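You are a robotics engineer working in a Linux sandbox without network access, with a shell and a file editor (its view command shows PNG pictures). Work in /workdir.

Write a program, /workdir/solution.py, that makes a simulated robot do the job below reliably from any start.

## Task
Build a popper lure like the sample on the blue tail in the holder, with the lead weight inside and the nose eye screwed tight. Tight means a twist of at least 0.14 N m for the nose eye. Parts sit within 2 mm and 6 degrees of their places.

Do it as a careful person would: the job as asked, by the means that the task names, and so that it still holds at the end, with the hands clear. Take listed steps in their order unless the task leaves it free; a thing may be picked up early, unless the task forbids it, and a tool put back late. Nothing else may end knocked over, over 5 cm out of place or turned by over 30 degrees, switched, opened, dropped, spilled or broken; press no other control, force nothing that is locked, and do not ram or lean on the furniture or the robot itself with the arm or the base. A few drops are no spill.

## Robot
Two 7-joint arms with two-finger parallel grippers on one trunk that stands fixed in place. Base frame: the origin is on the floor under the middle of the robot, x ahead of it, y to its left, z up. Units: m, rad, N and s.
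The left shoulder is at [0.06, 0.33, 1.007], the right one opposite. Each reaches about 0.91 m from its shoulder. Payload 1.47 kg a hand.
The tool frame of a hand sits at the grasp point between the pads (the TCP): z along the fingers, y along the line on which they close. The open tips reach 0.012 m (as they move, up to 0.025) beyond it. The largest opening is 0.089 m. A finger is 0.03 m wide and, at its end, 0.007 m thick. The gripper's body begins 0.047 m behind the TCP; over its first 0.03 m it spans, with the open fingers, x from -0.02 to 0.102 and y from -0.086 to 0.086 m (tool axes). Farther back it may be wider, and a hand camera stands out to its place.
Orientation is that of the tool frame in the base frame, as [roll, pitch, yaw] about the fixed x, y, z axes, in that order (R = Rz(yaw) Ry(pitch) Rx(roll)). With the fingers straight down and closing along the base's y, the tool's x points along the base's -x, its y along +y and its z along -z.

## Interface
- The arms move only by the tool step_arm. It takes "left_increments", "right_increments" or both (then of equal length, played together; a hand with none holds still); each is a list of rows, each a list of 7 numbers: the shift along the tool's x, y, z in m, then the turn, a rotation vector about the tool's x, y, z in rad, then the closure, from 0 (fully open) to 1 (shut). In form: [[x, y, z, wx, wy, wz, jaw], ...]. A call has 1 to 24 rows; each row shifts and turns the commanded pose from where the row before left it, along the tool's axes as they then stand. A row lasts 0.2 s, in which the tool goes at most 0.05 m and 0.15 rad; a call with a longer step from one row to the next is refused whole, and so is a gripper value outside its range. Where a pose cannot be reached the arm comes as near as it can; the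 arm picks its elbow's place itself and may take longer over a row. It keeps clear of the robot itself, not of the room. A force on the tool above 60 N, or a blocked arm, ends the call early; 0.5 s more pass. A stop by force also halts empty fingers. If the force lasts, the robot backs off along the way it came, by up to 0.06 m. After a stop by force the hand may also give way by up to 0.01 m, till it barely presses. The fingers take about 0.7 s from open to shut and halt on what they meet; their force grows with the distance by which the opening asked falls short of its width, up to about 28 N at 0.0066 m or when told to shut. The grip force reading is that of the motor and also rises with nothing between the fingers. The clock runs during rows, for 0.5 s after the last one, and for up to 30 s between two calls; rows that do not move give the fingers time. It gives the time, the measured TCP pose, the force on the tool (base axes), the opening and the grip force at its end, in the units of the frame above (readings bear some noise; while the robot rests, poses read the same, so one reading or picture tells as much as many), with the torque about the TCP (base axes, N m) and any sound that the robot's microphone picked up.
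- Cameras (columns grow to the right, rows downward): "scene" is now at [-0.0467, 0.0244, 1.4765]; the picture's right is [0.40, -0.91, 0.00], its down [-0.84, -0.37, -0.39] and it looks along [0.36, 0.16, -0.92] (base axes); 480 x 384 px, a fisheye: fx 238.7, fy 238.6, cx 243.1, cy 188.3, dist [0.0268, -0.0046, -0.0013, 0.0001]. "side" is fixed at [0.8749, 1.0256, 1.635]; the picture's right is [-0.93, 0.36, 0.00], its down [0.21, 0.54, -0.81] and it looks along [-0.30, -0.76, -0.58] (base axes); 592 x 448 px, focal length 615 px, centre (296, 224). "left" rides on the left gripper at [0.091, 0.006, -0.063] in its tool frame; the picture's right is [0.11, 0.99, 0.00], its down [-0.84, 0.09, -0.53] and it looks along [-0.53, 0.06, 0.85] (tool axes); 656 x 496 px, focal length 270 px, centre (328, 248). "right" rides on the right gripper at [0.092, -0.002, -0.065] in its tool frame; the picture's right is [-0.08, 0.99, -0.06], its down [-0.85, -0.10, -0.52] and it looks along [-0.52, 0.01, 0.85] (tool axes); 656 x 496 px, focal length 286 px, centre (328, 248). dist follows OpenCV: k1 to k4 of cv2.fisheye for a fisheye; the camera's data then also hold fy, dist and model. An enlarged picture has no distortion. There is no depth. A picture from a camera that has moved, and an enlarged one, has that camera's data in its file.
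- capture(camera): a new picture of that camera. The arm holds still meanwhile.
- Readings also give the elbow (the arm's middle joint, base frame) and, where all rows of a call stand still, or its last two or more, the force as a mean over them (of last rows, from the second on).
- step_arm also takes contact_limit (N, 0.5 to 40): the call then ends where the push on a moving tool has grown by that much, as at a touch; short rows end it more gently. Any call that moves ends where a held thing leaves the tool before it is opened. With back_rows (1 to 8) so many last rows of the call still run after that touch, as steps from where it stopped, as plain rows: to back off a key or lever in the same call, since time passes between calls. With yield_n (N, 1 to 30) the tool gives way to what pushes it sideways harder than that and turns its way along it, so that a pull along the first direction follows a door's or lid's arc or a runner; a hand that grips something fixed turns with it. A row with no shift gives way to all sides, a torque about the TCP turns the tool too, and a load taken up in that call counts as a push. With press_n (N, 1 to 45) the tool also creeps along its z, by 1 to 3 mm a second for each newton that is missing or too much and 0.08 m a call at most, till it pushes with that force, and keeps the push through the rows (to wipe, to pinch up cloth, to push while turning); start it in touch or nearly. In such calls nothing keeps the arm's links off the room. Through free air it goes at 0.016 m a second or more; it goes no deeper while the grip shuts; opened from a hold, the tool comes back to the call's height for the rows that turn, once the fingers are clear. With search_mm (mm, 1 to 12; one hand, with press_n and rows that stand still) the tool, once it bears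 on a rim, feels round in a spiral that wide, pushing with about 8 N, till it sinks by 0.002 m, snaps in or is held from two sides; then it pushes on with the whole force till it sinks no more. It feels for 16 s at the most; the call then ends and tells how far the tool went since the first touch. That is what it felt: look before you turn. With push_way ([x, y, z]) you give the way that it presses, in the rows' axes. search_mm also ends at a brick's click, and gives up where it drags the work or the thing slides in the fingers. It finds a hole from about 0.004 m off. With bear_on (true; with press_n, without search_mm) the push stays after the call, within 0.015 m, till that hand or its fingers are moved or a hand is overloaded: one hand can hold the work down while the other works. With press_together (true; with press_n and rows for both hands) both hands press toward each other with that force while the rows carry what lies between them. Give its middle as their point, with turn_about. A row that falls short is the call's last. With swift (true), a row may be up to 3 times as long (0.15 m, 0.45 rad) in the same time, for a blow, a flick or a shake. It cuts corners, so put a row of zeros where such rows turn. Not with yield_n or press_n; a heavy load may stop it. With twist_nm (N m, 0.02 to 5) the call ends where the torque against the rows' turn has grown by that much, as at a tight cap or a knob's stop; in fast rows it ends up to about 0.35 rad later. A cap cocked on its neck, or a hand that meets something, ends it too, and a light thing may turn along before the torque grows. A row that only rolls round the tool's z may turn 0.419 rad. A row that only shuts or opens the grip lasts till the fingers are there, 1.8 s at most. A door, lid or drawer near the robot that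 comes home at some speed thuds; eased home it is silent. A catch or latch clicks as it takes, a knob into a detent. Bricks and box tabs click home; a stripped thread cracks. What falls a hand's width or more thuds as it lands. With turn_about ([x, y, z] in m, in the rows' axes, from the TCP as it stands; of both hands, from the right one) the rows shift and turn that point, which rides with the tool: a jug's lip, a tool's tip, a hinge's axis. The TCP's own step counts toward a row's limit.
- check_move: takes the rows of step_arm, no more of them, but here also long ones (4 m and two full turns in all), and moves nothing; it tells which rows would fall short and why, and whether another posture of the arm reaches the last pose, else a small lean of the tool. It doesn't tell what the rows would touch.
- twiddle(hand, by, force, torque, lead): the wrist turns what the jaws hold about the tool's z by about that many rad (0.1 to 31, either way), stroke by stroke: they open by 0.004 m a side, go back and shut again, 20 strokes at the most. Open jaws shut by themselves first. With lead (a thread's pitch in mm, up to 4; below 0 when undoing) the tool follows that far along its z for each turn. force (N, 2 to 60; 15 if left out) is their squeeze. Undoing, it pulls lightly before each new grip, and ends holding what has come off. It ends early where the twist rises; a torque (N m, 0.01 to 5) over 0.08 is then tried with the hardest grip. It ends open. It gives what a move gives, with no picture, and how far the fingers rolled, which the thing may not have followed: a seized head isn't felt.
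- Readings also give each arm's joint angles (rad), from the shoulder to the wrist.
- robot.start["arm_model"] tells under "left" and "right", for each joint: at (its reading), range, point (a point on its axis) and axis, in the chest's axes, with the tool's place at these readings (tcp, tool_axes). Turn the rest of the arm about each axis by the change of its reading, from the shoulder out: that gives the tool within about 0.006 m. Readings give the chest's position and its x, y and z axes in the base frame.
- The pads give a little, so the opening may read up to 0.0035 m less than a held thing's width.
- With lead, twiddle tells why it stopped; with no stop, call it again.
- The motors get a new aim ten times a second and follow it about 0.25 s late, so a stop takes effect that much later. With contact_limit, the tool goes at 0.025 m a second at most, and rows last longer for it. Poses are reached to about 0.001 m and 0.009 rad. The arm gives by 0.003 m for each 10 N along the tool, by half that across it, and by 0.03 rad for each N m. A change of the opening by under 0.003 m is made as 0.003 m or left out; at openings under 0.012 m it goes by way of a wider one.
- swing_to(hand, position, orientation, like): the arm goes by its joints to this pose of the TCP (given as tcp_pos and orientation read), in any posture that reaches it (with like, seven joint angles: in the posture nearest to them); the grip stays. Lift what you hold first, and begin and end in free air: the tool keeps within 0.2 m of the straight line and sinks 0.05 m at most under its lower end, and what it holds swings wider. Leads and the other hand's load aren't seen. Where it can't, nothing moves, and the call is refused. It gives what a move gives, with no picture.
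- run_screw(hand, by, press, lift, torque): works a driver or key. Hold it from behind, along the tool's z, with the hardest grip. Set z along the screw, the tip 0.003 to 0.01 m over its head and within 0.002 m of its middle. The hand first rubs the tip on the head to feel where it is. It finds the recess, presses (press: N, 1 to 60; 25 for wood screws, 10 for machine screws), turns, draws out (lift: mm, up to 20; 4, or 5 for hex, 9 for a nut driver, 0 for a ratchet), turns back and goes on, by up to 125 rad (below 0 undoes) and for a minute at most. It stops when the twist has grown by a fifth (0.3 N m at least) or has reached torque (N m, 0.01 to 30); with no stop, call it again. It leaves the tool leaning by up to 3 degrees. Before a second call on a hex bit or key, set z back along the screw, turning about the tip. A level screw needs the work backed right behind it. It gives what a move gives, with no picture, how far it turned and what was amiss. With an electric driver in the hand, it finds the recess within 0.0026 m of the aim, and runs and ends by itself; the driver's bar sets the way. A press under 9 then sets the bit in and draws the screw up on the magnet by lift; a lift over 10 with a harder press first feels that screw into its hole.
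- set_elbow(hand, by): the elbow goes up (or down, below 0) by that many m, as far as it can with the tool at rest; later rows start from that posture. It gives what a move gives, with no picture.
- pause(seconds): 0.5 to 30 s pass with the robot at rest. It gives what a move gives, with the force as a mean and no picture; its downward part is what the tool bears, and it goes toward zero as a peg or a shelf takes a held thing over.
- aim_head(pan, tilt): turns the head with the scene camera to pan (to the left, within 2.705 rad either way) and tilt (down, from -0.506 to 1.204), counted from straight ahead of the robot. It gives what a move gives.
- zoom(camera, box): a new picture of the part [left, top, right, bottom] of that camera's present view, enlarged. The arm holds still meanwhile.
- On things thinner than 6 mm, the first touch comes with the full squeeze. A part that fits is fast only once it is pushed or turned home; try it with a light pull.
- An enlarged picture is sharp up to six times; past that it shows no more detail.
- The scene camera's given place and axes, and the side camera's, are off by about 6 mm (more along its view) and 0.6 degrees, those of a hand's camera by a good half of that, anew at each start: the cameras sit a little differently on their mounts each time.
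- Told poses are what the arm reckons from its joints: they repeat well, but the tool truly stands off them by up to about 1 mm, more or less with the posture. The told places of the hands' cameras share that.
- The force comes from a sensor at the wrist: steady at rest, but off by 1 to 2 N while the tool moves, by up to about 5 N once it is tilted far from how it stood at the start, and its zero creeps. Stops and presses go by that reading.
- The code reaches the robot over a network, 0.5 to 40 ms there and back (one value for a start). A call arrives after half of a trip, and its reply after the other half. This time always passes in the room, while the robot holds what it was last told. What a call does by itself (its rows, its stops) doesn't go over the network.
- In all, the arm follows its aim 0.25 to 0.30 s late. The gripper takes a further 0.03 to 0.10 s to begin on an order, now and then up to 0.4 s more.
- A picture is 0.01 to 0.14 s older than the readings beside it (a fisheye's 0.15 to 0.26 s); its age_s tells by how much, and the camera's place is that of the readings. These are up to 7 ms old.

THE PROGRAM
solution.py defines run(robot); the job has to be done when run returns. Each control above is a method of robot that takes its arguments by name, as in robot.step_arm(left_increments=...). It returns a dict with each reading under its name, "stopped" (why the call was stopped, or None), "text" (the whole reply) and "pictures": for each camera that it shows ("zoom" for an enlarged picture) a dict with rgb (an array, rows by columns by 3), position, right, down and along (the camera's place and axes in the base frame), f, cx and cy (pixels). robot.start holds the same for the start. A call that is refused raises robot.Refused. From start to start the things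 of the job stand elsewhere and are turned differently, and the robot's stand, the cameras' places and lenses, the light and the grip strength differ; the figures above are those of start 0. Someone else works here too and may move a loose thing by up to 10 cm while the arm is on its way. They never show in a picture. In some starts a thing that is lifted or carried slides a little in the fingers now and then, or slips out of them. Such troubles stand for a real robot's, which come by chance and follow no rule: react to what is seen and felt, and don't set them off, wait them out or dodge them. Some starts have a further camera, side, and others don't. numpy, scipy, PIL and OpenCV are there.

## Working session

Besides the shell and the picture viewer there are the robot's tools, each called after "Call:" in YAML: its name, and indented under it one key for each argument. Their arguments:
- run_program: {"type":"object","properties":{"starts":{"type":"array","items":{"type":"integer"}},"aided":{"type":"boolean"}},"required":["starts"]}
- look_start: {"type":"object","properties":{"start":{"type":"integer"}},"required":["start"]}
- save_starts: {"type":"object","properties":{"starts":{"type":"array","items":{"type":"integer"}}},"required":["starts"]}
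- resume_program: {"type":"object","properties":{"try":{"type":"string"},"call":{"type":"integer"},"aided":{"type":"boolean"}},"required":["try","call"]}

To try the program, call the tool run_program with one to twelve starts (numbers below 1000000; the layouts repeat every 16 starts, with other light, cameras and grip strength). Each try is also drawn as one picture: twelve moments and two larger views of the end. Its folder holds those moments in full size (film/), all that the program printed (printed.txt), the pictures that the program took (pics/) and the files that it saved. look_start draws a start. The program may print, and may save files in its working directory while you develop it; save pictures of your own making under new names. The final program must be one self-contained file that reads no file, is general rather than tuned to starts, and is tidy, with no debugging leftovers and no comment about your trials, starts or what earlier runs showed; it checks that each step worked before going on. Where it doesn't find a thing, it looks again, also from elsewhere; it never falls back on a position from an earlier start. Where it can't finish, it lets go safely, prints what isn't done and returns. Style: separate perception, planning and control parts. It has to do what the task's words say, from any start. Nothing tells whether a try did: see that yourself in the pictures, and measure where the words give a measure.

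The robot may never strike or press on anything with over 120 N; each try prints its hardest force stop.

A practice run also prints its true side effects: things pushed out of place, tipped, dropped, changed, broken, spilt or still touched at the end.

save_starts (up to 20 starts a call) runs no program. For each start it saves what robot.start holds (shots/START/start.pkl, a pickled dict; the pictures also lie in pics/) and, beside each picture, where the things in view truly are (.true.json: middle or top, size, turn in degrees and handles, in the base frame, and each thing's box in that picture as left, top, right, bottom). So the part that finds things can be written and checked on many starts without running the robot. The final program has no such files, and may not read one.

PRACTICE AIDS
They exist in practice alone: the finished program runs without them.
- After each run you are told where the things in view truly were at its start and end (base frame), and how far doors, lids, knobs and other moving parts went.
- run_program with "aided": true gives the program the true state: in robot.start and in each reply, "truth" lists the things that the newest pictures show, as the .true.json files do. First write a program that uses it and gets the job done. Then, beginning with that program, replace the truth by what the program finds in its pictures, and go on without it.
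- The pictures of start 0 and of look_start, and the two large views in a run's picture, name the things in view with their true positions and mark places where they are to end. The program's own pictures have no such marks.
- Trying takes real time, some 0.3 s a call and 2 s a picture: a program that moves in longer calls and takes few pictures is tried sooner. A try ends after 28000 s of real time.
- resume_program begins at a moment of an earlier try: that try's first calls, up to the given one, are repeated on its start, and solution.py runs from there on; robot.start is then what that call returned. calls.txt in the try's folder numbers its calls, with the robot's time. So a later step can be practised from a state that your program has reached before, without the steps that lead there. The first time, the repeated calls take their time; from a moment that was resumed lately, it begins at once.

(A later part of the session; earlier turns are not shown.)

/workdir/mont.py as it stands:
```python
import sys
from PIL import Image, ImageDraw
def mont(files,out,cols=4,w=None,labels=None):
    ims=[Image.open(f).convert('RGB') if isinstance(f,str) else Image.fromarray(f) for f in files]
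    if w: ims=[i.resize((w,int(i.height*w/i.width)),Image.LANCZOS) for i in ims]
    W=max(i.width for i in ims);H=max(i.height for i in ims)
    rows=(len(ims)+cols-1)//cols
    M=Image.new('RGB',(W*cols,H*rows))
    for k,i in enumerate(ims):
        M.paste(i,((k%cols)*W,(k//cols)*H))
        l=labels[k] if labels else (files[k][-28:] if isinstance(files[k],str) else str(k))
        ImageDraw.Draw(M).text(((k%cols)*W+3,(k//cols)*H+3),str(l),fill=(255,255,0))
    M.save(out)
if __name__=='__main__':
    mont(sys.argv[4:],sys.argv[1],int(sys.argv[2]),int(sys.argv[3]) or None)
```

Call:
run_program:
  starts: [0,1,5,7,11,14]
  aided: true

```text
start 0: the program ran to its end; ended at 98 s after 123 calls; force stops 0; side effects: none; picture: runs/006_start0/film.png
truly, at the start (base frame, m): lead weight middle [0.562, 0.246, 0.812], turned -33.0 degrees; white lure body middle [0.62, 0.04, 0.825], turned 171.0 degrees; silver hook collar middle [0.639, 0.351, 0.806], turned 175.0 degrees; red lure head middle [0.732, 0.314, 0.826], turned -65.0 degrees; nose eye middle [0.633, 0.176, 0.807], turned 55.0 degrees; blue lure tail middle [0.684, 0.125, 0.89], turned -89.0 degrees
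truly, at the end (base frame, m): lead weight middle [0.562, 0.246, 0.812], turned -33.0 degrees; white lure body middle [0.62, 0.04, 0.825], turned 171.0 degrees; silver hook collar middle [0.639, 0.351, 0.806], turned 175.0 degrees; red lure head middle [0.732, 0.314, 0.826], turned -65.0 degrees; nose eye middle [0.633, 0.176, 0.807], turned 55.0 degrees; blue lure tail middle [0.684, 0.125, 0.89], turned -89.0 degrees
truly, parts that move: tackle drawer slides from 0 (shut) to 320 (open) mm: 45.3 at the start, 45.3 to 45.3 on the way, 45.3 at the end; degreaser bottle trigger turns from 0 (shut) to 20 (open) degrees: -0 at the start, -0 to -0 on the way, -0 at the end
.035, 0.035, 0.17], 'yaw': -89.0, 'tilt': 0, 'foot_top_z': [0.805, 0.975]}, {'name': 'lure sample', 'centre': [0.769, 0.133, 0.827], 'size': [0.216, 0.066, 0.05], 'yaw': -99.0, 'tilt': 0, 'foot_top_z': [0.802, 0.852]}, {'name': 'measuring jug', 'centre': [0.904, 0.039, 0.875], 'size': [0.173, 0.12, 0.145], 'yaw': 148.0, 'tilt': 0, 'foot_top_z': [0.802, 0.947], 'handles': [[0.836, 0.081, 0.882]]}, {'name': 'blue tub lid', 'centre': [0.91, 0.266, 0.859], 'size': [0.178, 0.138, 0.01], 'yaw': -89.0, 'tilt': 0, 'foot_top_z': [0.854, 0.864]}, {'name': 'white rinse tub', 'centre': [0.91, 0.266, 0.832], 'size': [0.17, 0.13, 0.06], 'yaw': -89.0, 'tilt': 0, 'foot_top_z': [0.802, 0.862]}, {'name': 'tackle drawer', 'centre': [0.677, 0.246, 0.683], 'handles': [[0.467, 0.241, 0.697]], 'moves': 'slides', 'axis': [-1.0, -0.03, 0.0], 'now': 0.0453, 'shut_open': [0.0, 0.32]}, {'name': 'degreaser bottle trigger', 'centre': [1.027, 0.297, 1.027], 'handles': [[1.023, 0.302, 1.022]], 'moves': 'turns', 'axis': [-0.83, -0.55, 0.0], 'pivot': [1.029, 0.293, 1.05], 'now': -0.0, 'shut_open': [0.0, 20.0]}, {'name': 'degreaser bottle',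 'centre': [1.047, 0.266, 0.937], 'size': [0.111, 0.058, 0.27], 'yaw': -57.0, 'tilt': 0, 'foot_top_z': [0.802, 1.072]}], 'pictures': {}}
right go [0.6511 0.1331 1.02  ] err mm [-0.2  0.9 -0.9] rot [-0.005 -0.001 -0.002] None F [-2.5, -0.5, 0.6] w 0.0889 t 81.4 [0.613, 0.84, 0.445, 0.899, -0.979, 1.262, 1.34]
slack 0.20229285055286184
right go [0.6199 0.0783 1.02  ] err mm [-0.6 -0.4 -0.5] rot [ 0.003  0.    -0.002] None F [-2.5, -1.2, -0.9] w 0.0889 t 84.5 [0.134, 0.401, 0.421, 1.73, -1.927, -0.009, 1.738]
slack 0.025297272326589626
right go [0.6817 0.0912 1.02  ] err mm [ 0.1 -0.  -0.2] rot [ 0.002 -0.001  0.002] None F [0.5, -0.8, -1.5] w 0.0889 t 88.1 [-0.08, 1.147, 1.346, 0.93, -0.66, 1.145, -0.764]
slack 0.21546261535970268
right go [0.563  0.0368 1.02  ] err mm [-1.2  0.5  0.2] rot [0.    0.004 0.002] None F [-1.8, -0.9, -0.9] w 0.0889 t 91.2 [-0.625, 0.368, 1.318, 2.026, -0.827, 0.408, 0.585]
right go [0.4822 0.0371 1.0704] err mm [ 0.3 -0.3 -0.3] rot [ 0.004 -0.003  0.001] None F [-1.8, -0.6, -0.9] w 0.0889 t 93.5 [-1.093, 0.37, 1.946, 2.073, -0.677, 0.707, 0.559]
right go [0.4525 0.0368 1.1201] err mm [ 0.3  0.7 -0.1] rot [-0.001  0.002  0.   ] None F [-1.3, -0.9, -0.9] w 0.0889 t 95.2 [-1.168, 0.447, 2.14, 2.019, -0.7, 0.883, 0.604]
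swing right [-0.1  0.3  0.1] [-0.001 -0.003  0.003] None 98.0 [-0.436, -0.86, 0.288, 2.456, 0.367, 1.019, -0.302]

start 1: the program ran to its end; ended at 98 s after 123 calls; force stops 0; side effects: none; picture: runs/006_start1/film.png
truly, at the start (base frame, m): lead weight middle [0.703, 0.148, 0.803], turned -109.0 degrees; white lure body middle [0.637, 0.184, 0.816], turned -162.0 degrees; silver hook collar middle [0.621, 0.088, 0.797], turned -102.0 degrees; red lure head middle [0.59, -0.01, 0.817], turned -119.0 degrees; nose eye middle [0.572, -0.084, 0.798], turned 79.0 degrees; blue lure tail middle [0.697, 0.042, 0.881], turned -89.0 degrees
truly, at the end (base frame, m): lead weight middle [0.703, 0.148, 0.803], turned -109.0 degrees; white lure body middle [0.637, 0.184, 0.816], turned -162.0 degrees; silver hook collar middle [0.621, 0.088, 0.797], turned -102.0 degrees; red lure head middle [0.59, -0.01, 0.817], turned -119.0 degrees; nose eye middle [0.572, -0.084, 0.798], turned 79.0 degrees
truly, parts that move: tackle drawer slides from 0 (shut) to 320 (open) mm: 0 at the start, 0 to 0 on the way, 0 at the end
 [0.933, 0.144, 0.823], 'size': [0.17, 0.13, 0.06], 'yaw': -94.0, 'tilt': 0, 'foot_top_z': [0.793, 0.853]}, {'name': 'tackle drawer', 'centre': [0.735, 0.164, 0.674], 'handles': [[0.525, 0.159, 0.688]], 'moves': 'slides', 'axis': [-1.0, -0.02, 0.0], 'now': 0.0, 'shut_open': [0.0, 0.32]}, {'name': 'nail brush', 'centre': [0.876, 0.334, 0.81], 'size': [0.095, 0.036, 0.034], 'yaw': -33.0, 'tilt': 0, 'foot_top_z': [0.793, 0.827]}], 'pictures': {}}
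right go [0.6651 0.0534 1.011 ] err mm [-0.2 -0.6  0.3] rot [-0.004 -0.004 -0.002] None F [-0.1, 0.1, 0.2] w 0.0888 t 64.3 [0.447, 0.656, 0.433, 1.216, -0.955, 1.157, 1.442]
slack 0.23786960898455795
right go [0.6285 0.002  1.011 ] err mm [ 0.7  0.5 -0.4] rot [-0.002  0.005 -0.   ] None F [0.0, -0.5, 0.1] w 0.0888 t 67.5 [0.012, 0.318, 0.44, 1.806, -2.243, -0.021, 2.08]
slack 0.06023345568811289
right go [0.6913 0.0086 1.011 ] err mm [-0.9  0.1 -0.1] rot [ 0.004 -0.001  0.007] None F [-0.1, -0.2, 0.0] w 0.0888 t 71.4 [-0.391, 1.166, 1.484, 1.232, -0.77, 1.077, -0.663]
slack 0.2509933827026434
right go [ 0.5677 -0.0335  1.011 ] err mm [1.3 0.2 0.2] rot [ 0.002  0.001 -0.003] None F [-0.2, -0.1, 0.1] w 0.0888 t 75.2 [-0.979, 0.445, 1.569, 2.14, -1.026, 0.442, 0.73]
right go [ 0.489  -0.0334  1.0611] err mm [-0.7  0.4 -0.2] rot [-0.002 -0.003 -0.002] None F [-0.1, 0.0, 0.2] w 0.0888 t 78.3 [-1.279, 0.562, 2.077, 2.194, -0.883, 0.801, 0.696]
slack 0.18360547640451486
right go [ 0.5914 -0.089   1.016 ] err mm [-0.1 -0.1 -0.7] rot [0.006 0.002 0.003] None F [-0.3, 0.0, 0.2] w 0.0888 t 80.9 [-0.565, 0.255, 1.197, 1.899, -0.799, 0.92, 1.253]
slack 0.29258935689970755
right go [ 0.5225 -0.1933  1.016 ] err mm [-0.8  0.   1.3] rot [-0.005 -0.002 -0.003] None F [-0.2, -0.4, 0.1] w 0.0888 t 84.8 [-0.136, -0.22, 0.169, 2.314, 0.986, 0.906, -1.695]
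slack 0.13717716263287572
right go [ 0.6098 -0.0131  1.016 ] err mm [-0.3 -0.4 -0.4] rot [0.002 0.001 0.006] None F [-0.3, 0.0, 0.0] w 0.0888 t 89.3 [-0.042, 0.361, 0.785, 1.686, -0.792, 0.956, 1.21]
slack 0.25133165024884035
right go [ 0.5512 -0.1235  1.016 ] err mm [-0.1  0.4  0.4] rot [ 0.004 -0.001  0.005] None F [-0.1, -0.2, 0.2] w 0.0888 t 93.1 [-0.56, -0.072, 0.73, 2.152, 1.009, 0.888, -1.679]
right go [ 0.5213 -0.1238  1.0669] err mm [ 0.2  1.6 -0.7] rot [0.    0.001 0.001] None F [-0.1, -0.3, 0.5] w 0.0888 t 95.9 [-0.607, -0.265, 0.71, 2.162, 1.052, 1.065, -1.621]
swing right [-0.2 -0.4  0. ] [ 0.003 -0.003 -0.003] None 98.2 [-0.436, -0.862, 0.286, 2.456, 0.368, 1.021, -0.297]

start 5: the program ran to its end; ended at 99 s after 123 calls; force stops 0; side effects: none; picture: runs/006_start5/film.png
truly, at the start (base frame, m): lead weight middle [0.514, 0.032, 0.801], turned -34.0 degrees; white lure body middle [0.506, 0.135, 0.814], turned -46.0 degrees; silver hook collar middle [0.623, 0.262, 0.795], turned 102.0 degrees; red lure head middle [0.552, 0.215, 0.815], turned -38.0 degrees; nose eye middle [0.642, -0.049, 0.796], turned 76.0 degrees; blue lure tail middle [0.619, 0.081, 0.879], turned -83.0 degrees
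truly, at the end (base frame, m): lead weight middle [0.514, 0.032, 0.801], turned -34.0 degrees; white lure body middle [0.506, 0.135, 0.814], turned -46.0 degrees; silver hook collar middle [0.623, 0.262, 0.795], turned 102.0 degrees; red lure head middle [0.552, 0.215, 0.815], turned -38.0 degrees; nose eye middle [0.642, -0.049, 0.796], turned 76.0 degrees; blue lure tail middle [0.619, 0.081, 0.879], turned -83.0 degrees
truly, parts that move: tackle drawer slides from 0 (shut) to 320 (open) mm: 0 at the start, 0 to 0 on the way, 0 at the end
'tilt': 0, 'foot_top_z': [0.791, 0.841]}, {'name': 'measuring jug', 'centre': [0.883, 0.04, 0.864], 'size': [0.173, 0.12, 0.145], 'yaw': 109.0, 'tilt': 0, 'foot_top_z': [0.791, 0.936], 'handles': [[0.856, 0.116, 0.871]]}, {'name': 'blue tub lid', 'centre': [0.846, 0.239, 0.848], 'size': [0.178, 0.138, 0.01], 'yaw': -92.0, 'tilt': 0, 'foot_top_z': [0.843, 0.853]}, {'name': 'white rinse tub', 'centre': [0.846, 0.239, 0.821], 'size': [0.17, 0.13, 0.06], 'yaw': -92.0, 'tilt': 0, 'foot_top_z': [0.791, 0.851]}, {'name': 'tackle drawer', 'centre': [0.646, 0.207, 0.672], 'handles': [[0.437, 0.182, 0.686]], 'moves': 'slides', 'axis': [-0.99, -0.12, 0.0], 'now': 0.0, 'shut_open': [0.0, 0.32]}, {'name': 'nail brush', 'centre': [0.784, 0.398, 0.808], 'size': [0.095, 0.036, 0.034], 'yaw': -35.0, 'tilt': 0, 'foot_top_z': [0.791, 0.825]}], 'pictures': {}}
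right go [0.5861 0.089  1.009 ] err mm [ 0.   0.4 -0.6] rot [ 0.003  0.001 -0.003] None F [1.3, -0.6, 0.0] w 0.0889 t 71.8 [0.436, 0.503, 0.529, 1.473, -0.967, 1.105, 1.527]
slack 0.2814806051023172
right go [0.5551 0.034  1.009 ] err mm [0.4 0.6 0.6] rot [-0.003  0.007  0.001] None F [0.5, -0.1, 0.2] w 0.0889 t 75.8 [-0.134, 0.202, 0.702, 1.95, -2.477, -0.002, 2.328]
slack 0.10146323458688189
right go [0.6168 0.0472 1.009 ] err mm [-1.4  0.7  1.1] rot [-0.    -0.004  0.007] None F [-0.1, -0.3, 0.1] w 0.0889 t 80.0 [-0.473, 1.145, 1.555, 1.492, -0.798, 1.012, -0.592]
slack 0.29229328800380683
right go [ 0.4983 -0.0077  1.009 ] err mm [ 0.1 -0.9  0.2] rot [ 0.003 -0.004 -0.002] None F [1.1, -0.6, 0.7] w 0.0889 t 83.2 [-1.176, 0.494, 1.85, 2.295, -1.105, 0.456, 0.794]
right go [ 0.4181 -0.0078  1.0596] err mm [-0.1 -0.8  0.2] rot [0.004 0.003 0.001] None F [0.9, -0.1, 0.1] w 0.0889 t 85.5 [-1.293, 0.672, 2.232, 2.313, -0.925, 0.86, 0.761]
slack 0.11285762536272959
right go [ 0.6614 -0.0539  1.014 ] err mm [-0.1  0.  -1. ] rot [-0.004 -0.004  0.001] None F [1.2, -0.5, 0.2] w 0.0889 t 88.2 [-0.185, 0.543, 0.949, 1.541, -0.977, 1.086, 1.271]
slack 0.22923858663293817
right go [ 0.5928 -0.1584  1.014 ] err mm [0.  0.8 1.7] rot [ 0.002  0.004 -0.   ] None F [0.2, -0.3, 0.4] w 0.0889 t 92.9 [-1.246, 1.115, 1.716, 2.086, -0.78, 0.731, -0.457]
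right go [ 0.5629 -0.1576  1.0656] err mm [ 0.3 -0.9 -0.3] rot [ 0.001 -0.001 -0.003] None F [0.3, -0.2, 0.6] w 0.0889 t 95.0 [-1.337, 1.086, 1.868, 2.117, -0.714, 0.81, -0.419]
swing right [ 0.6  0.3 -0.5] [-0.     0.002 -0.   ] None 98.5 [0.45, -0.859, -0.295, 2.45, -0.375, 1.026, 0.309]

start 7: the program ran to its end; ended at 96 s after 123 calls; force stops 0; side effects: pressed on steel shelving with the arm or base; picture: runs/006_start7/film.png
truly, at the start (base frame, m): lead weight middle [0.58, 0.038, 0.802], turned -28.0 degrees; white lure body middle [0.637, -0.052, 0.814], turned -128.0 degrees; silver hook collar middle [0.571, 0.172, 0.796], turned -111.0 degrees; red lure head middle [0.636, 0.207, 0.816], turned 88.0 degrees; nose eye middle [0.535, 0.041, 0.797], turned -156.0 degrees; blue lure tail middle [0.652, 0.072, 0.88], turned -89.0 degrees
truly, at the end (base frame, m): lead weight middle [0.58, 0.038, 0.802], turned -28.0 degrees; white lure body middle [0.637, -0.052, 0.814], turned -128.0 degrees; silver hook collar middle [0.571, 0.172, 0.796], turned -111.0 degrees; red lure head middle [0.636, 0.207, 0.816], turned 88.0 degrees; nose eye middle [0.535, 0.041, 0.797], turned -156.0 degrees; blue lure tail middle [0.652, 0.072, 0.88], turned -89.0 degrees; lure sample middle [0.732, 0.067, 0.817], turned -88.0 degrees; measuring jug middle [0.896, -0.022, 0.864], turned 150.0 degrees
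truly, parts that move: tackle drawer slides from 0 (shut) to 320 (open) mm: 0 at the start, 0 to 0 on the way, 0 at the end; degreaser bottle trigger turns from 0 (shut) to 20 (open) degrees: -0 at the start, -0 to -0 on the way, -0 at the end
e': 'blue tub lid', 'centre': [0.896, 0.218, 0.849], 'size': [0.178, 0.138, 0.01], 'yaw': -93.0, 'tilt': 0, 'foot_top_z': [0.844, 0.854]}, {'name': 'white rinse tub', 'centre': [0.896, 0.218, 0.822], 'size': [0.17, 0.13, 0.06], 'yaw': -93.0, 'tilt': 0, 'foot_top_z': [0.792, 0.852]}, {'name': 'tackle drawer', 'centre': [0.691, 0.195, 0.673], 'handles': [[0.48, 0.19, 0.687]], 'moves': 'slides', 'axis': [-1.0, -0.02, 0.0], 'now': 0.0, 'shut_open': [0.0, 0.32]}], 'pictures': {}}
right go [0.6194 0.0812 1.01  ] err mm [-0.7  0.6 -1.5] rot [0.003 0.    0.002] None F [-0.6, -0.9, -0.1] w 0.0889 t 72.0 [0.463, 0.571, 0.471, 1.36, -0.953, 1.121, 1.484]
slack 0.25984081088973365
right go [0.5864 0.0275 1.01  ] err mm [-1.1  1.9  0.5] rot [-0.003 -0.004  0.002] None F [-2.6, 0.4, 0.3] w 0.0889 t 75.0 [-0.087, 0.262, 0.623, 1.894, -2.354, 0.014, 2.18]
slack 0.08104619040042549
right go [0.6486 0.0383 1.01  ] err mm [-0.3  0.1 -0.9] rot [0.004 0.004 0.007] None F [-1.0, 0.6, 0.1] w 0.0889 t 78.9 [-0.419, 1.168, 1.531, 1.363, -0.796, 1.052, -0.621]
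slack 0.27186423739785953
right go [ 0.5281 -0.0121  1.01  ] err mm [0.1 0.4 1.8] rot [-0.004 -0.002  0.002] None F [-1.6, -0.3, 0.4] w 0.0889 t 82.7 [-1.061, 0.487, 1.723, 2.213, -1.089, 0.475, 0.768]
right go [ 0.4482 -0.0117  1.0617] err mm [ 0.4 -0.2  0.1] rot [ 0.001  0.003 -0.003] None F [-1.2, -0.1, 0.5] w 0.0889 t 85.0 [-1.25, 0.628, 2.149, 2.244, -0.923, 0.848, 0.745]
slack 0.11786959518967166
right go [ 0.6564 -0.0569  1.015 ] err mm [-0.8  0.1 -0.5] rot [-0.002 -0.002 -0.002] None F [-0.4, -0.8, 0.1] w 0.0889 t 87.8 [-0.22, 0.529, 0.981, 1.569, -0.976, 1.082, 1.279]
slack 0.23379999284471198
right go [ 0.5877 -0.1614  1.015 ] err mm [11.5 17.7 -0.2] rot [-0.019  0.049 -0.243] stopped in row 11 (right hand): the arm was blocked (upper arm on something outside); the commanded pose is now the measured one F [-1.7, 0.1, 0.1] w 0.0889 t 93.0 [-1.241, 0.922, 1.674, 2.133, -0.841, 0.576, -0.12]
right go [ 0.5692 -0.1437  1.0647] err mm [ 29.4   0.5 -50.5] rot [ 0.    -0.     0.002] stopped in row 2 (right hand): the arm was blocked (upper arm on something outside); the commanded pose is now the measured one F [-2.0, 0.1, 0.7] w 0.0889 t 95.4 [-1.243, 0.922, 1.674, 2.136, -0.841, 0.574, -0.12]
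swing right [ 179.6  185.5 -106.4] [ 0.128 -0.192  0.896] stopped (right hand): the arm was blocked (upper arm on something outside); the commanded pose is now the measured one 96.2 [-1.241, 0.922, 1.67, 2.135, -0.843, 0.572, -0.12]

start 11: the program ran to its end; ended at 89 s after 123 calls; force stops 0; side effects: none; picture: runs/006_start11/film.png
truly, at the start (base frame, m): lead weight middle [0.706, 0.138, 0.803], turned 154.0 degrees; white lure body middle [0.683, -0.061, 0.815], turned -57.0 degrees; silver hook collar middle [0.698, 0.202, 0.797], turned 151.0 degrees; red lure head middle [0.6, -0.05, 0.817], turned 135.0 degrees; nose eye middle [0.641, 0.09, 0.797], turned 67.0 degrees; blue lure tail middle [0.71, 0.045, 0.881], turned -93.0 degrees
truly, at the end (base frame, m): lead weight middle [0.706, 0.138, 0.803], turned 154.0 degrees; white lure body middle [0.683, -0.061, 0.815], turned -57.0 degrees; silver hook collar middle [0.698, 0.202, 0.797], turned 151.0 degrees; red lure head middle [0.6, -0.05, 0.817], turned 135.0 degrees; nose eye middle [0.641, 0.09, 0.797], turned 67.0 degrees; blue lure tail middle [0.71, 0.045, 0.881], turned -93.0 degrees; lure sample middle [0.813, 0.033, 0.818], turned -91.0 degrees
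truly, parts that move: tackle drawer slides from 0 (shut) to 320 (open) mm: 0 at the start, 0 to 0 on the way, 0 at the end
ot_top_z': [0.793, 0.853]}, {'name': 'tackle drawer', 'centre': [0.758, 0.164, 0.674], 'handles': [[0.548, 0.176, 0.688]], 'moves': 'slides', 'axis': [-1.0, 0.06, 0.0], 'now': 0.0, 'shut_open': [0.0, 0.32]}], 'pictures': {}}
right go [0.6782 0.0566 1.011 ] err mm [-0.2  0.3  0.6] rot [-0.001 -0.004 -0.003] None F [0.6, -0.3, 0.4] w 0.0888 t 63.0 [0.478, 0.709, 0.4, 1.124, -0.937, 1.173, 1.41]
slack 0.22526031423370152
right go [0.6413 0.0054 1.011 ] err mm [ 0.4 -0.1 -0.6] rot [-0.006  0.002  0.   ] None F [0.5, -0.5, -0.4] w 0.0888 t 66.2 [0.012, 0.353, 0.436, 1.778, -2.138, -0.01, 1.957]
slack 0.04834057328676522
right go [0.7041 0.0117 1.011 ] err mm [-0.5  0.2  0.3] rot [0.002 0.002 0.008] None F [0.2, 0.5, 0.1] w 0.0888 t 70.1 [-0.328, 1.176, 1.463, 1.129, -0.761, 1.11, -0.691]
slack 0.2390862178887062
right go [ 0.5803 -0.0298  1.011 ] err mm [-1.1 -0.3 -0.6] rot [ 0.003 -0.004  0.002] None F [0.6, -0.1, -0.1] w 0.0888 t 73.3 [-0.904, 0.442, 1.492, 2.105, -1.019, 0.433, 0.719]
right go [ 0.4995 -0.0302  1.0606] err mm [ 0.3  0.  -0.4] rot [-0.    -0.006  0.002] None F [0.1, 0.0, 0.2] w 0.0888 t 75.6 [-1.239, 0.539, 2.025, 2.166, -0.876, 0.782, 0.682]
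slack 0.08210379776079701
right go [ 0.7022 -0.0667  1.016 ] err mm [-0.6 -0.2 -0.7] rot [ 0.002  0.008 -0.001] None F [0.6, -0.5, -0.1] w 0.0888 t 77.4 [-0.105, 0.651, 0.881, 1.351, -0.991, 1.148, 1.222]
slack 0.2007442697161838
right go [ 0.6292 -0.1683  1.016 ] err mm [ 0.  -0.2  0.3] rot [-0.    -0.008  0.004] None F [0.2, -0.2, -0.1] w 0.0888 t 81.3 [-1.176, 1.114, 1.665, 1.976, -0.791, 0.735, -0.471]
slack 0.14710175628290312
right go [ 0.6195 -0.0544  1.016 ] err mm [  7.5 -95.9   1.2] rot [ 0.119 -0.222  1.155] stopped in row 3 (right hand): the arm was blocked (upper arm on something outside); the commanded pose is now the measured one F [0.2, -0.1, -0.3] w 0.0888 t 84.3 [-1.155, 1.058, 1.663, 2.014, -0.927, 0.681, -0.159]
slack 0.26027768260883083
right go [ 0.5539 -0.1608  1.016 ] err mm [-0.7 -0.   0.1] rot [-0.003 -0.004 -0.006] None F [0.0, -0.1, -0.2] w 0.0888 t 86.2 [-1.347, 1.197, 1.801, 2.213, -0.867, 0.775, -0.393]
right go [ 0.5236 -0.1611  1.0663] err mm [-0.1  0.1 -0.7] rot [-0.001  0.    -0.002] None F [0.1, -0.2, -0.4] w 0.0888 t 88.2 [-1.41, 1.199, 1.958, 2.231, -0.801, 0.876, -0.353]
swing right [112.  178.8 -68.6] [ 0.069 -0.209  1.238] stopped (right hand): the arm was blocked; the commanded pose is now the measured one 89.4 [-1.367, 1.114, 1.915, 2.196, -0.778, 0.866, -0.44]

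start 14: the program ran to its end; ended at 102 s after 123 calls; force stops 0; side effects: none; picture: runs/006_start14/film.png
truly, at the start (base frame, m): lead weight middle [0.577, 0.06, 0.809], turned -135.0 degrees; white lure body middle [0.508, 0.065, 0.821], turned 50.0 degrees; silver hook collar middle [0.601, -0.043, 0.803], turned 126.0 degrees; red lure head middle [0.603, 0.159, 0.823], turned 43.0 degrees; nose eye middle [0.542, 0.244, 0.804], turned 51.0 degrees; blue lure tail middle [0.631, 0.057, 0.887], turned -93.0 degrees
truly, at the end (base frame, m): lead weight middle [0.577, 0.06, 0.809], turned -135.0 degrees; white lure body middle [0.508, 0.065, 0.821], turned 50.0 degrees; silver hook collar middle [0.601, -0.043, 0.803], turned 126.0 degrees; red lure head middle [0.603, 0.159, 0.823], turned 43.0 degrees; nose eye middle [0.542, 0.244, 0.804], turned 51.0 degrees; blue lure tail middle [0.631, 0.057, 0.887], turned -93.0 degrees
truly, parts that move: tackle drawer slides from 0 (shut) to 320 (open) mm: 25.3 at the start, 25.3 to 25.3 on the way, 25.3 at the end
me': 'blue tub lid', 'centre': [0.867, 0.181, 0.856], 'size': [0.178, 0.138, 0.01], 'yaw': -93.0, 'tilt': 0, 'foot_top_z': [0.851, 0.861]}, {'name': 'white rinse tub', 'centre': [0.867, 0.181, 0.829], 'size': [0.17, 0.13, 0.06], 'yaw': -93.0, 'tilt': 0, 'foot_top_z': [0.799, 0.859]}, {'name': 'tackle drawer', 'centre': [0.652, 0.177, 0.68], 'handles': [[0.442, 0.187, 0.694]], 'moves': 'slides', 'axis': [-1.0, 0.05, 0.0], 'now': 0.0253, 'shut_open': [0.0, 0.32]}, {'name': 'degreaser bottle', 'centre': [1.026, 0.166, 0.934], 'size': [0.111, 0.058, 0.27], 'yaw': -36.0, 'tilt': 0, 'foot_top_z': [0.799, 1.068]}], 'pictures': {}}
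right go [0.5984 0.0663 1.017 ] err mm [ 0.1 -0.1 -0.4] rot [-0.004  0.003  0.002] None F [0.0, -0.1, 0.3] w 0.0889 t 74.8 [0.394, 0.482, 0.532, 1.478, -0.953, 1.115, 1.506]
slack 0.28406921834483073
right go [0.5654 0.0125 1.017 ] err mm [ 0.5  0.3 -0.9] rot [ 0.002 -0.001  0.001] None F [-0.3, 0.1, 0.4] w 0.0889 t 78.2 [-0.187, 0.178, 0.717, 1.953, -2.527, -0.01, 2.391]
slack 0.10260163496724506
right go [0.6275 0.0233 1.017 ] err mm [-0.4 -0.5  0.7] rot [ 0.     0.003 -0.002] None F [0.2, 0.1, 0.0] w 0.0889 t 83.3 [-0.525, 1.155, 1.588, 1.496, -0.817, 1.038, -0.569]
slack 0.2926938660571461
right go [ 0.507 -0.027  1.017] err mm [-0.3 -0.3 -1. ] rot [-0.004 -0.005 -0.001] None F [0.2, -0.1, 0.0] w 0.0889 t 86.5 [-1.22, 0.546, 1.883, 2.293, -1.129, 0.515, 0.798]
right go [ 0.4274 -0.0271  1.0668] err mm [ 0.5  0.8 -0.1] rot [ 0.004 -0.    -0.002] None F [-0.1, 0.1, 0.1] w 0.0889 t 89.7 [-1.328, 0.702, 2.248, 2.309, -0.937, 0.897, 0.768]
slack 0.14097454354918992
right go [ 0.6206 -0.0472  1.022 ] err mm [-1.3 -0.3 -0.3] rot [-0.003  0.002 -0.001] None F [-0.3, 0.0, 0.1] w 0.0889 t 92.3 [-0.298, 0.429, 1.058, 1.688, -0.916, 1.049, 1.274]
slack 0.25447223191615875
right go [ 0.5559 -0.1542  1.022 ] err mm [21.9 45.6 -8.4] rot [-0.051  0.073 -0.467] stopped in row 9 (right hand): the arm was blocked; the commanded pose is now the measured one F [0.0, 0.3, 0.4] w 0.0889 t 96.5 [-1.253, 0.653, 1.696, 2.217, -0.836, 0.442, 0.206]
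right go [ 0.5478 -0.1086  1.0635] err mm [ 21.1  10.2 -41.1] rot [ 0.     0.    -0.001] stopped in row 2 (right hand): the arm was blocked (upper arm on something outside); the commanded pose is now the measured one F [0.3, 0.0, 0.1] w 0.0889 t 99.4 [-1.271, 0.635, 1.742, 2.224, -0.822, 0.454, 0.23]
swing right [-0.6  0.  -0.2] [ 0.003 -0.    -0.004] None 102.5 [-0.436, -0.859, 0.286, 2.454, 0.367, 1.025, -0.297]
```

```bash
cd /workdir
grep -m1 "'stopped'" runs/006_start0/printed.txt | cut -c1-700; cat > v2.py <<'E'
import pickle,sys
from mont import mont
D={s:pickle.load(open(f'runs/006_start{s}/out.pkl','rb')) for s in(0,1,5,7,11,14)}
mont([e[2]['rgb'] for s in D for e in D[s][0] if e[0]=='survey' and e[1]==('left' if s<6 else 'right')],'tmp/a.png',3,600)
mont([e[2]['rgb'] for s in (0,1,5,7,11) for e in D[s][0] if e[0]=='tip' and e[1]==('left' if s<6 else 'right')],'tmp/b.png',5,380)
E
python3 v2.py
```

```text
{'stopped': None, 'text': 'left hand would fall short: row 1 (row 1: the arm is stretched; short by 0.048 m and 0.209 rad; no clear posture reaches the last pose from here)', 'left hand would fall short': 'row 1 (row 1: the arm is stretched; short by 0.048 m and 0.209 rad; no clear posture reaches the last pose from here)', 'truth': [{'name': 'lead weight', 'centre': [0.562, 0.246, 0.812], 'size': [0.014, 0.014, 0.02], 'yaw': -33.0, 'tilt': 0, 'foot_top_z': [0.802, 0.822]}, {'name': 'white lure body', 'centre': [0.62, 0.04, 0.825], 'size': [0.042, 0.042, 0.045], 'yaw': 171.0, 'tilt': 0, 'foot_top_z': [0.802, 0.847]}, {'name': 'silver hook collar', 'centre': [0.639, 0.351, 0.806], 'size': [0.
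```

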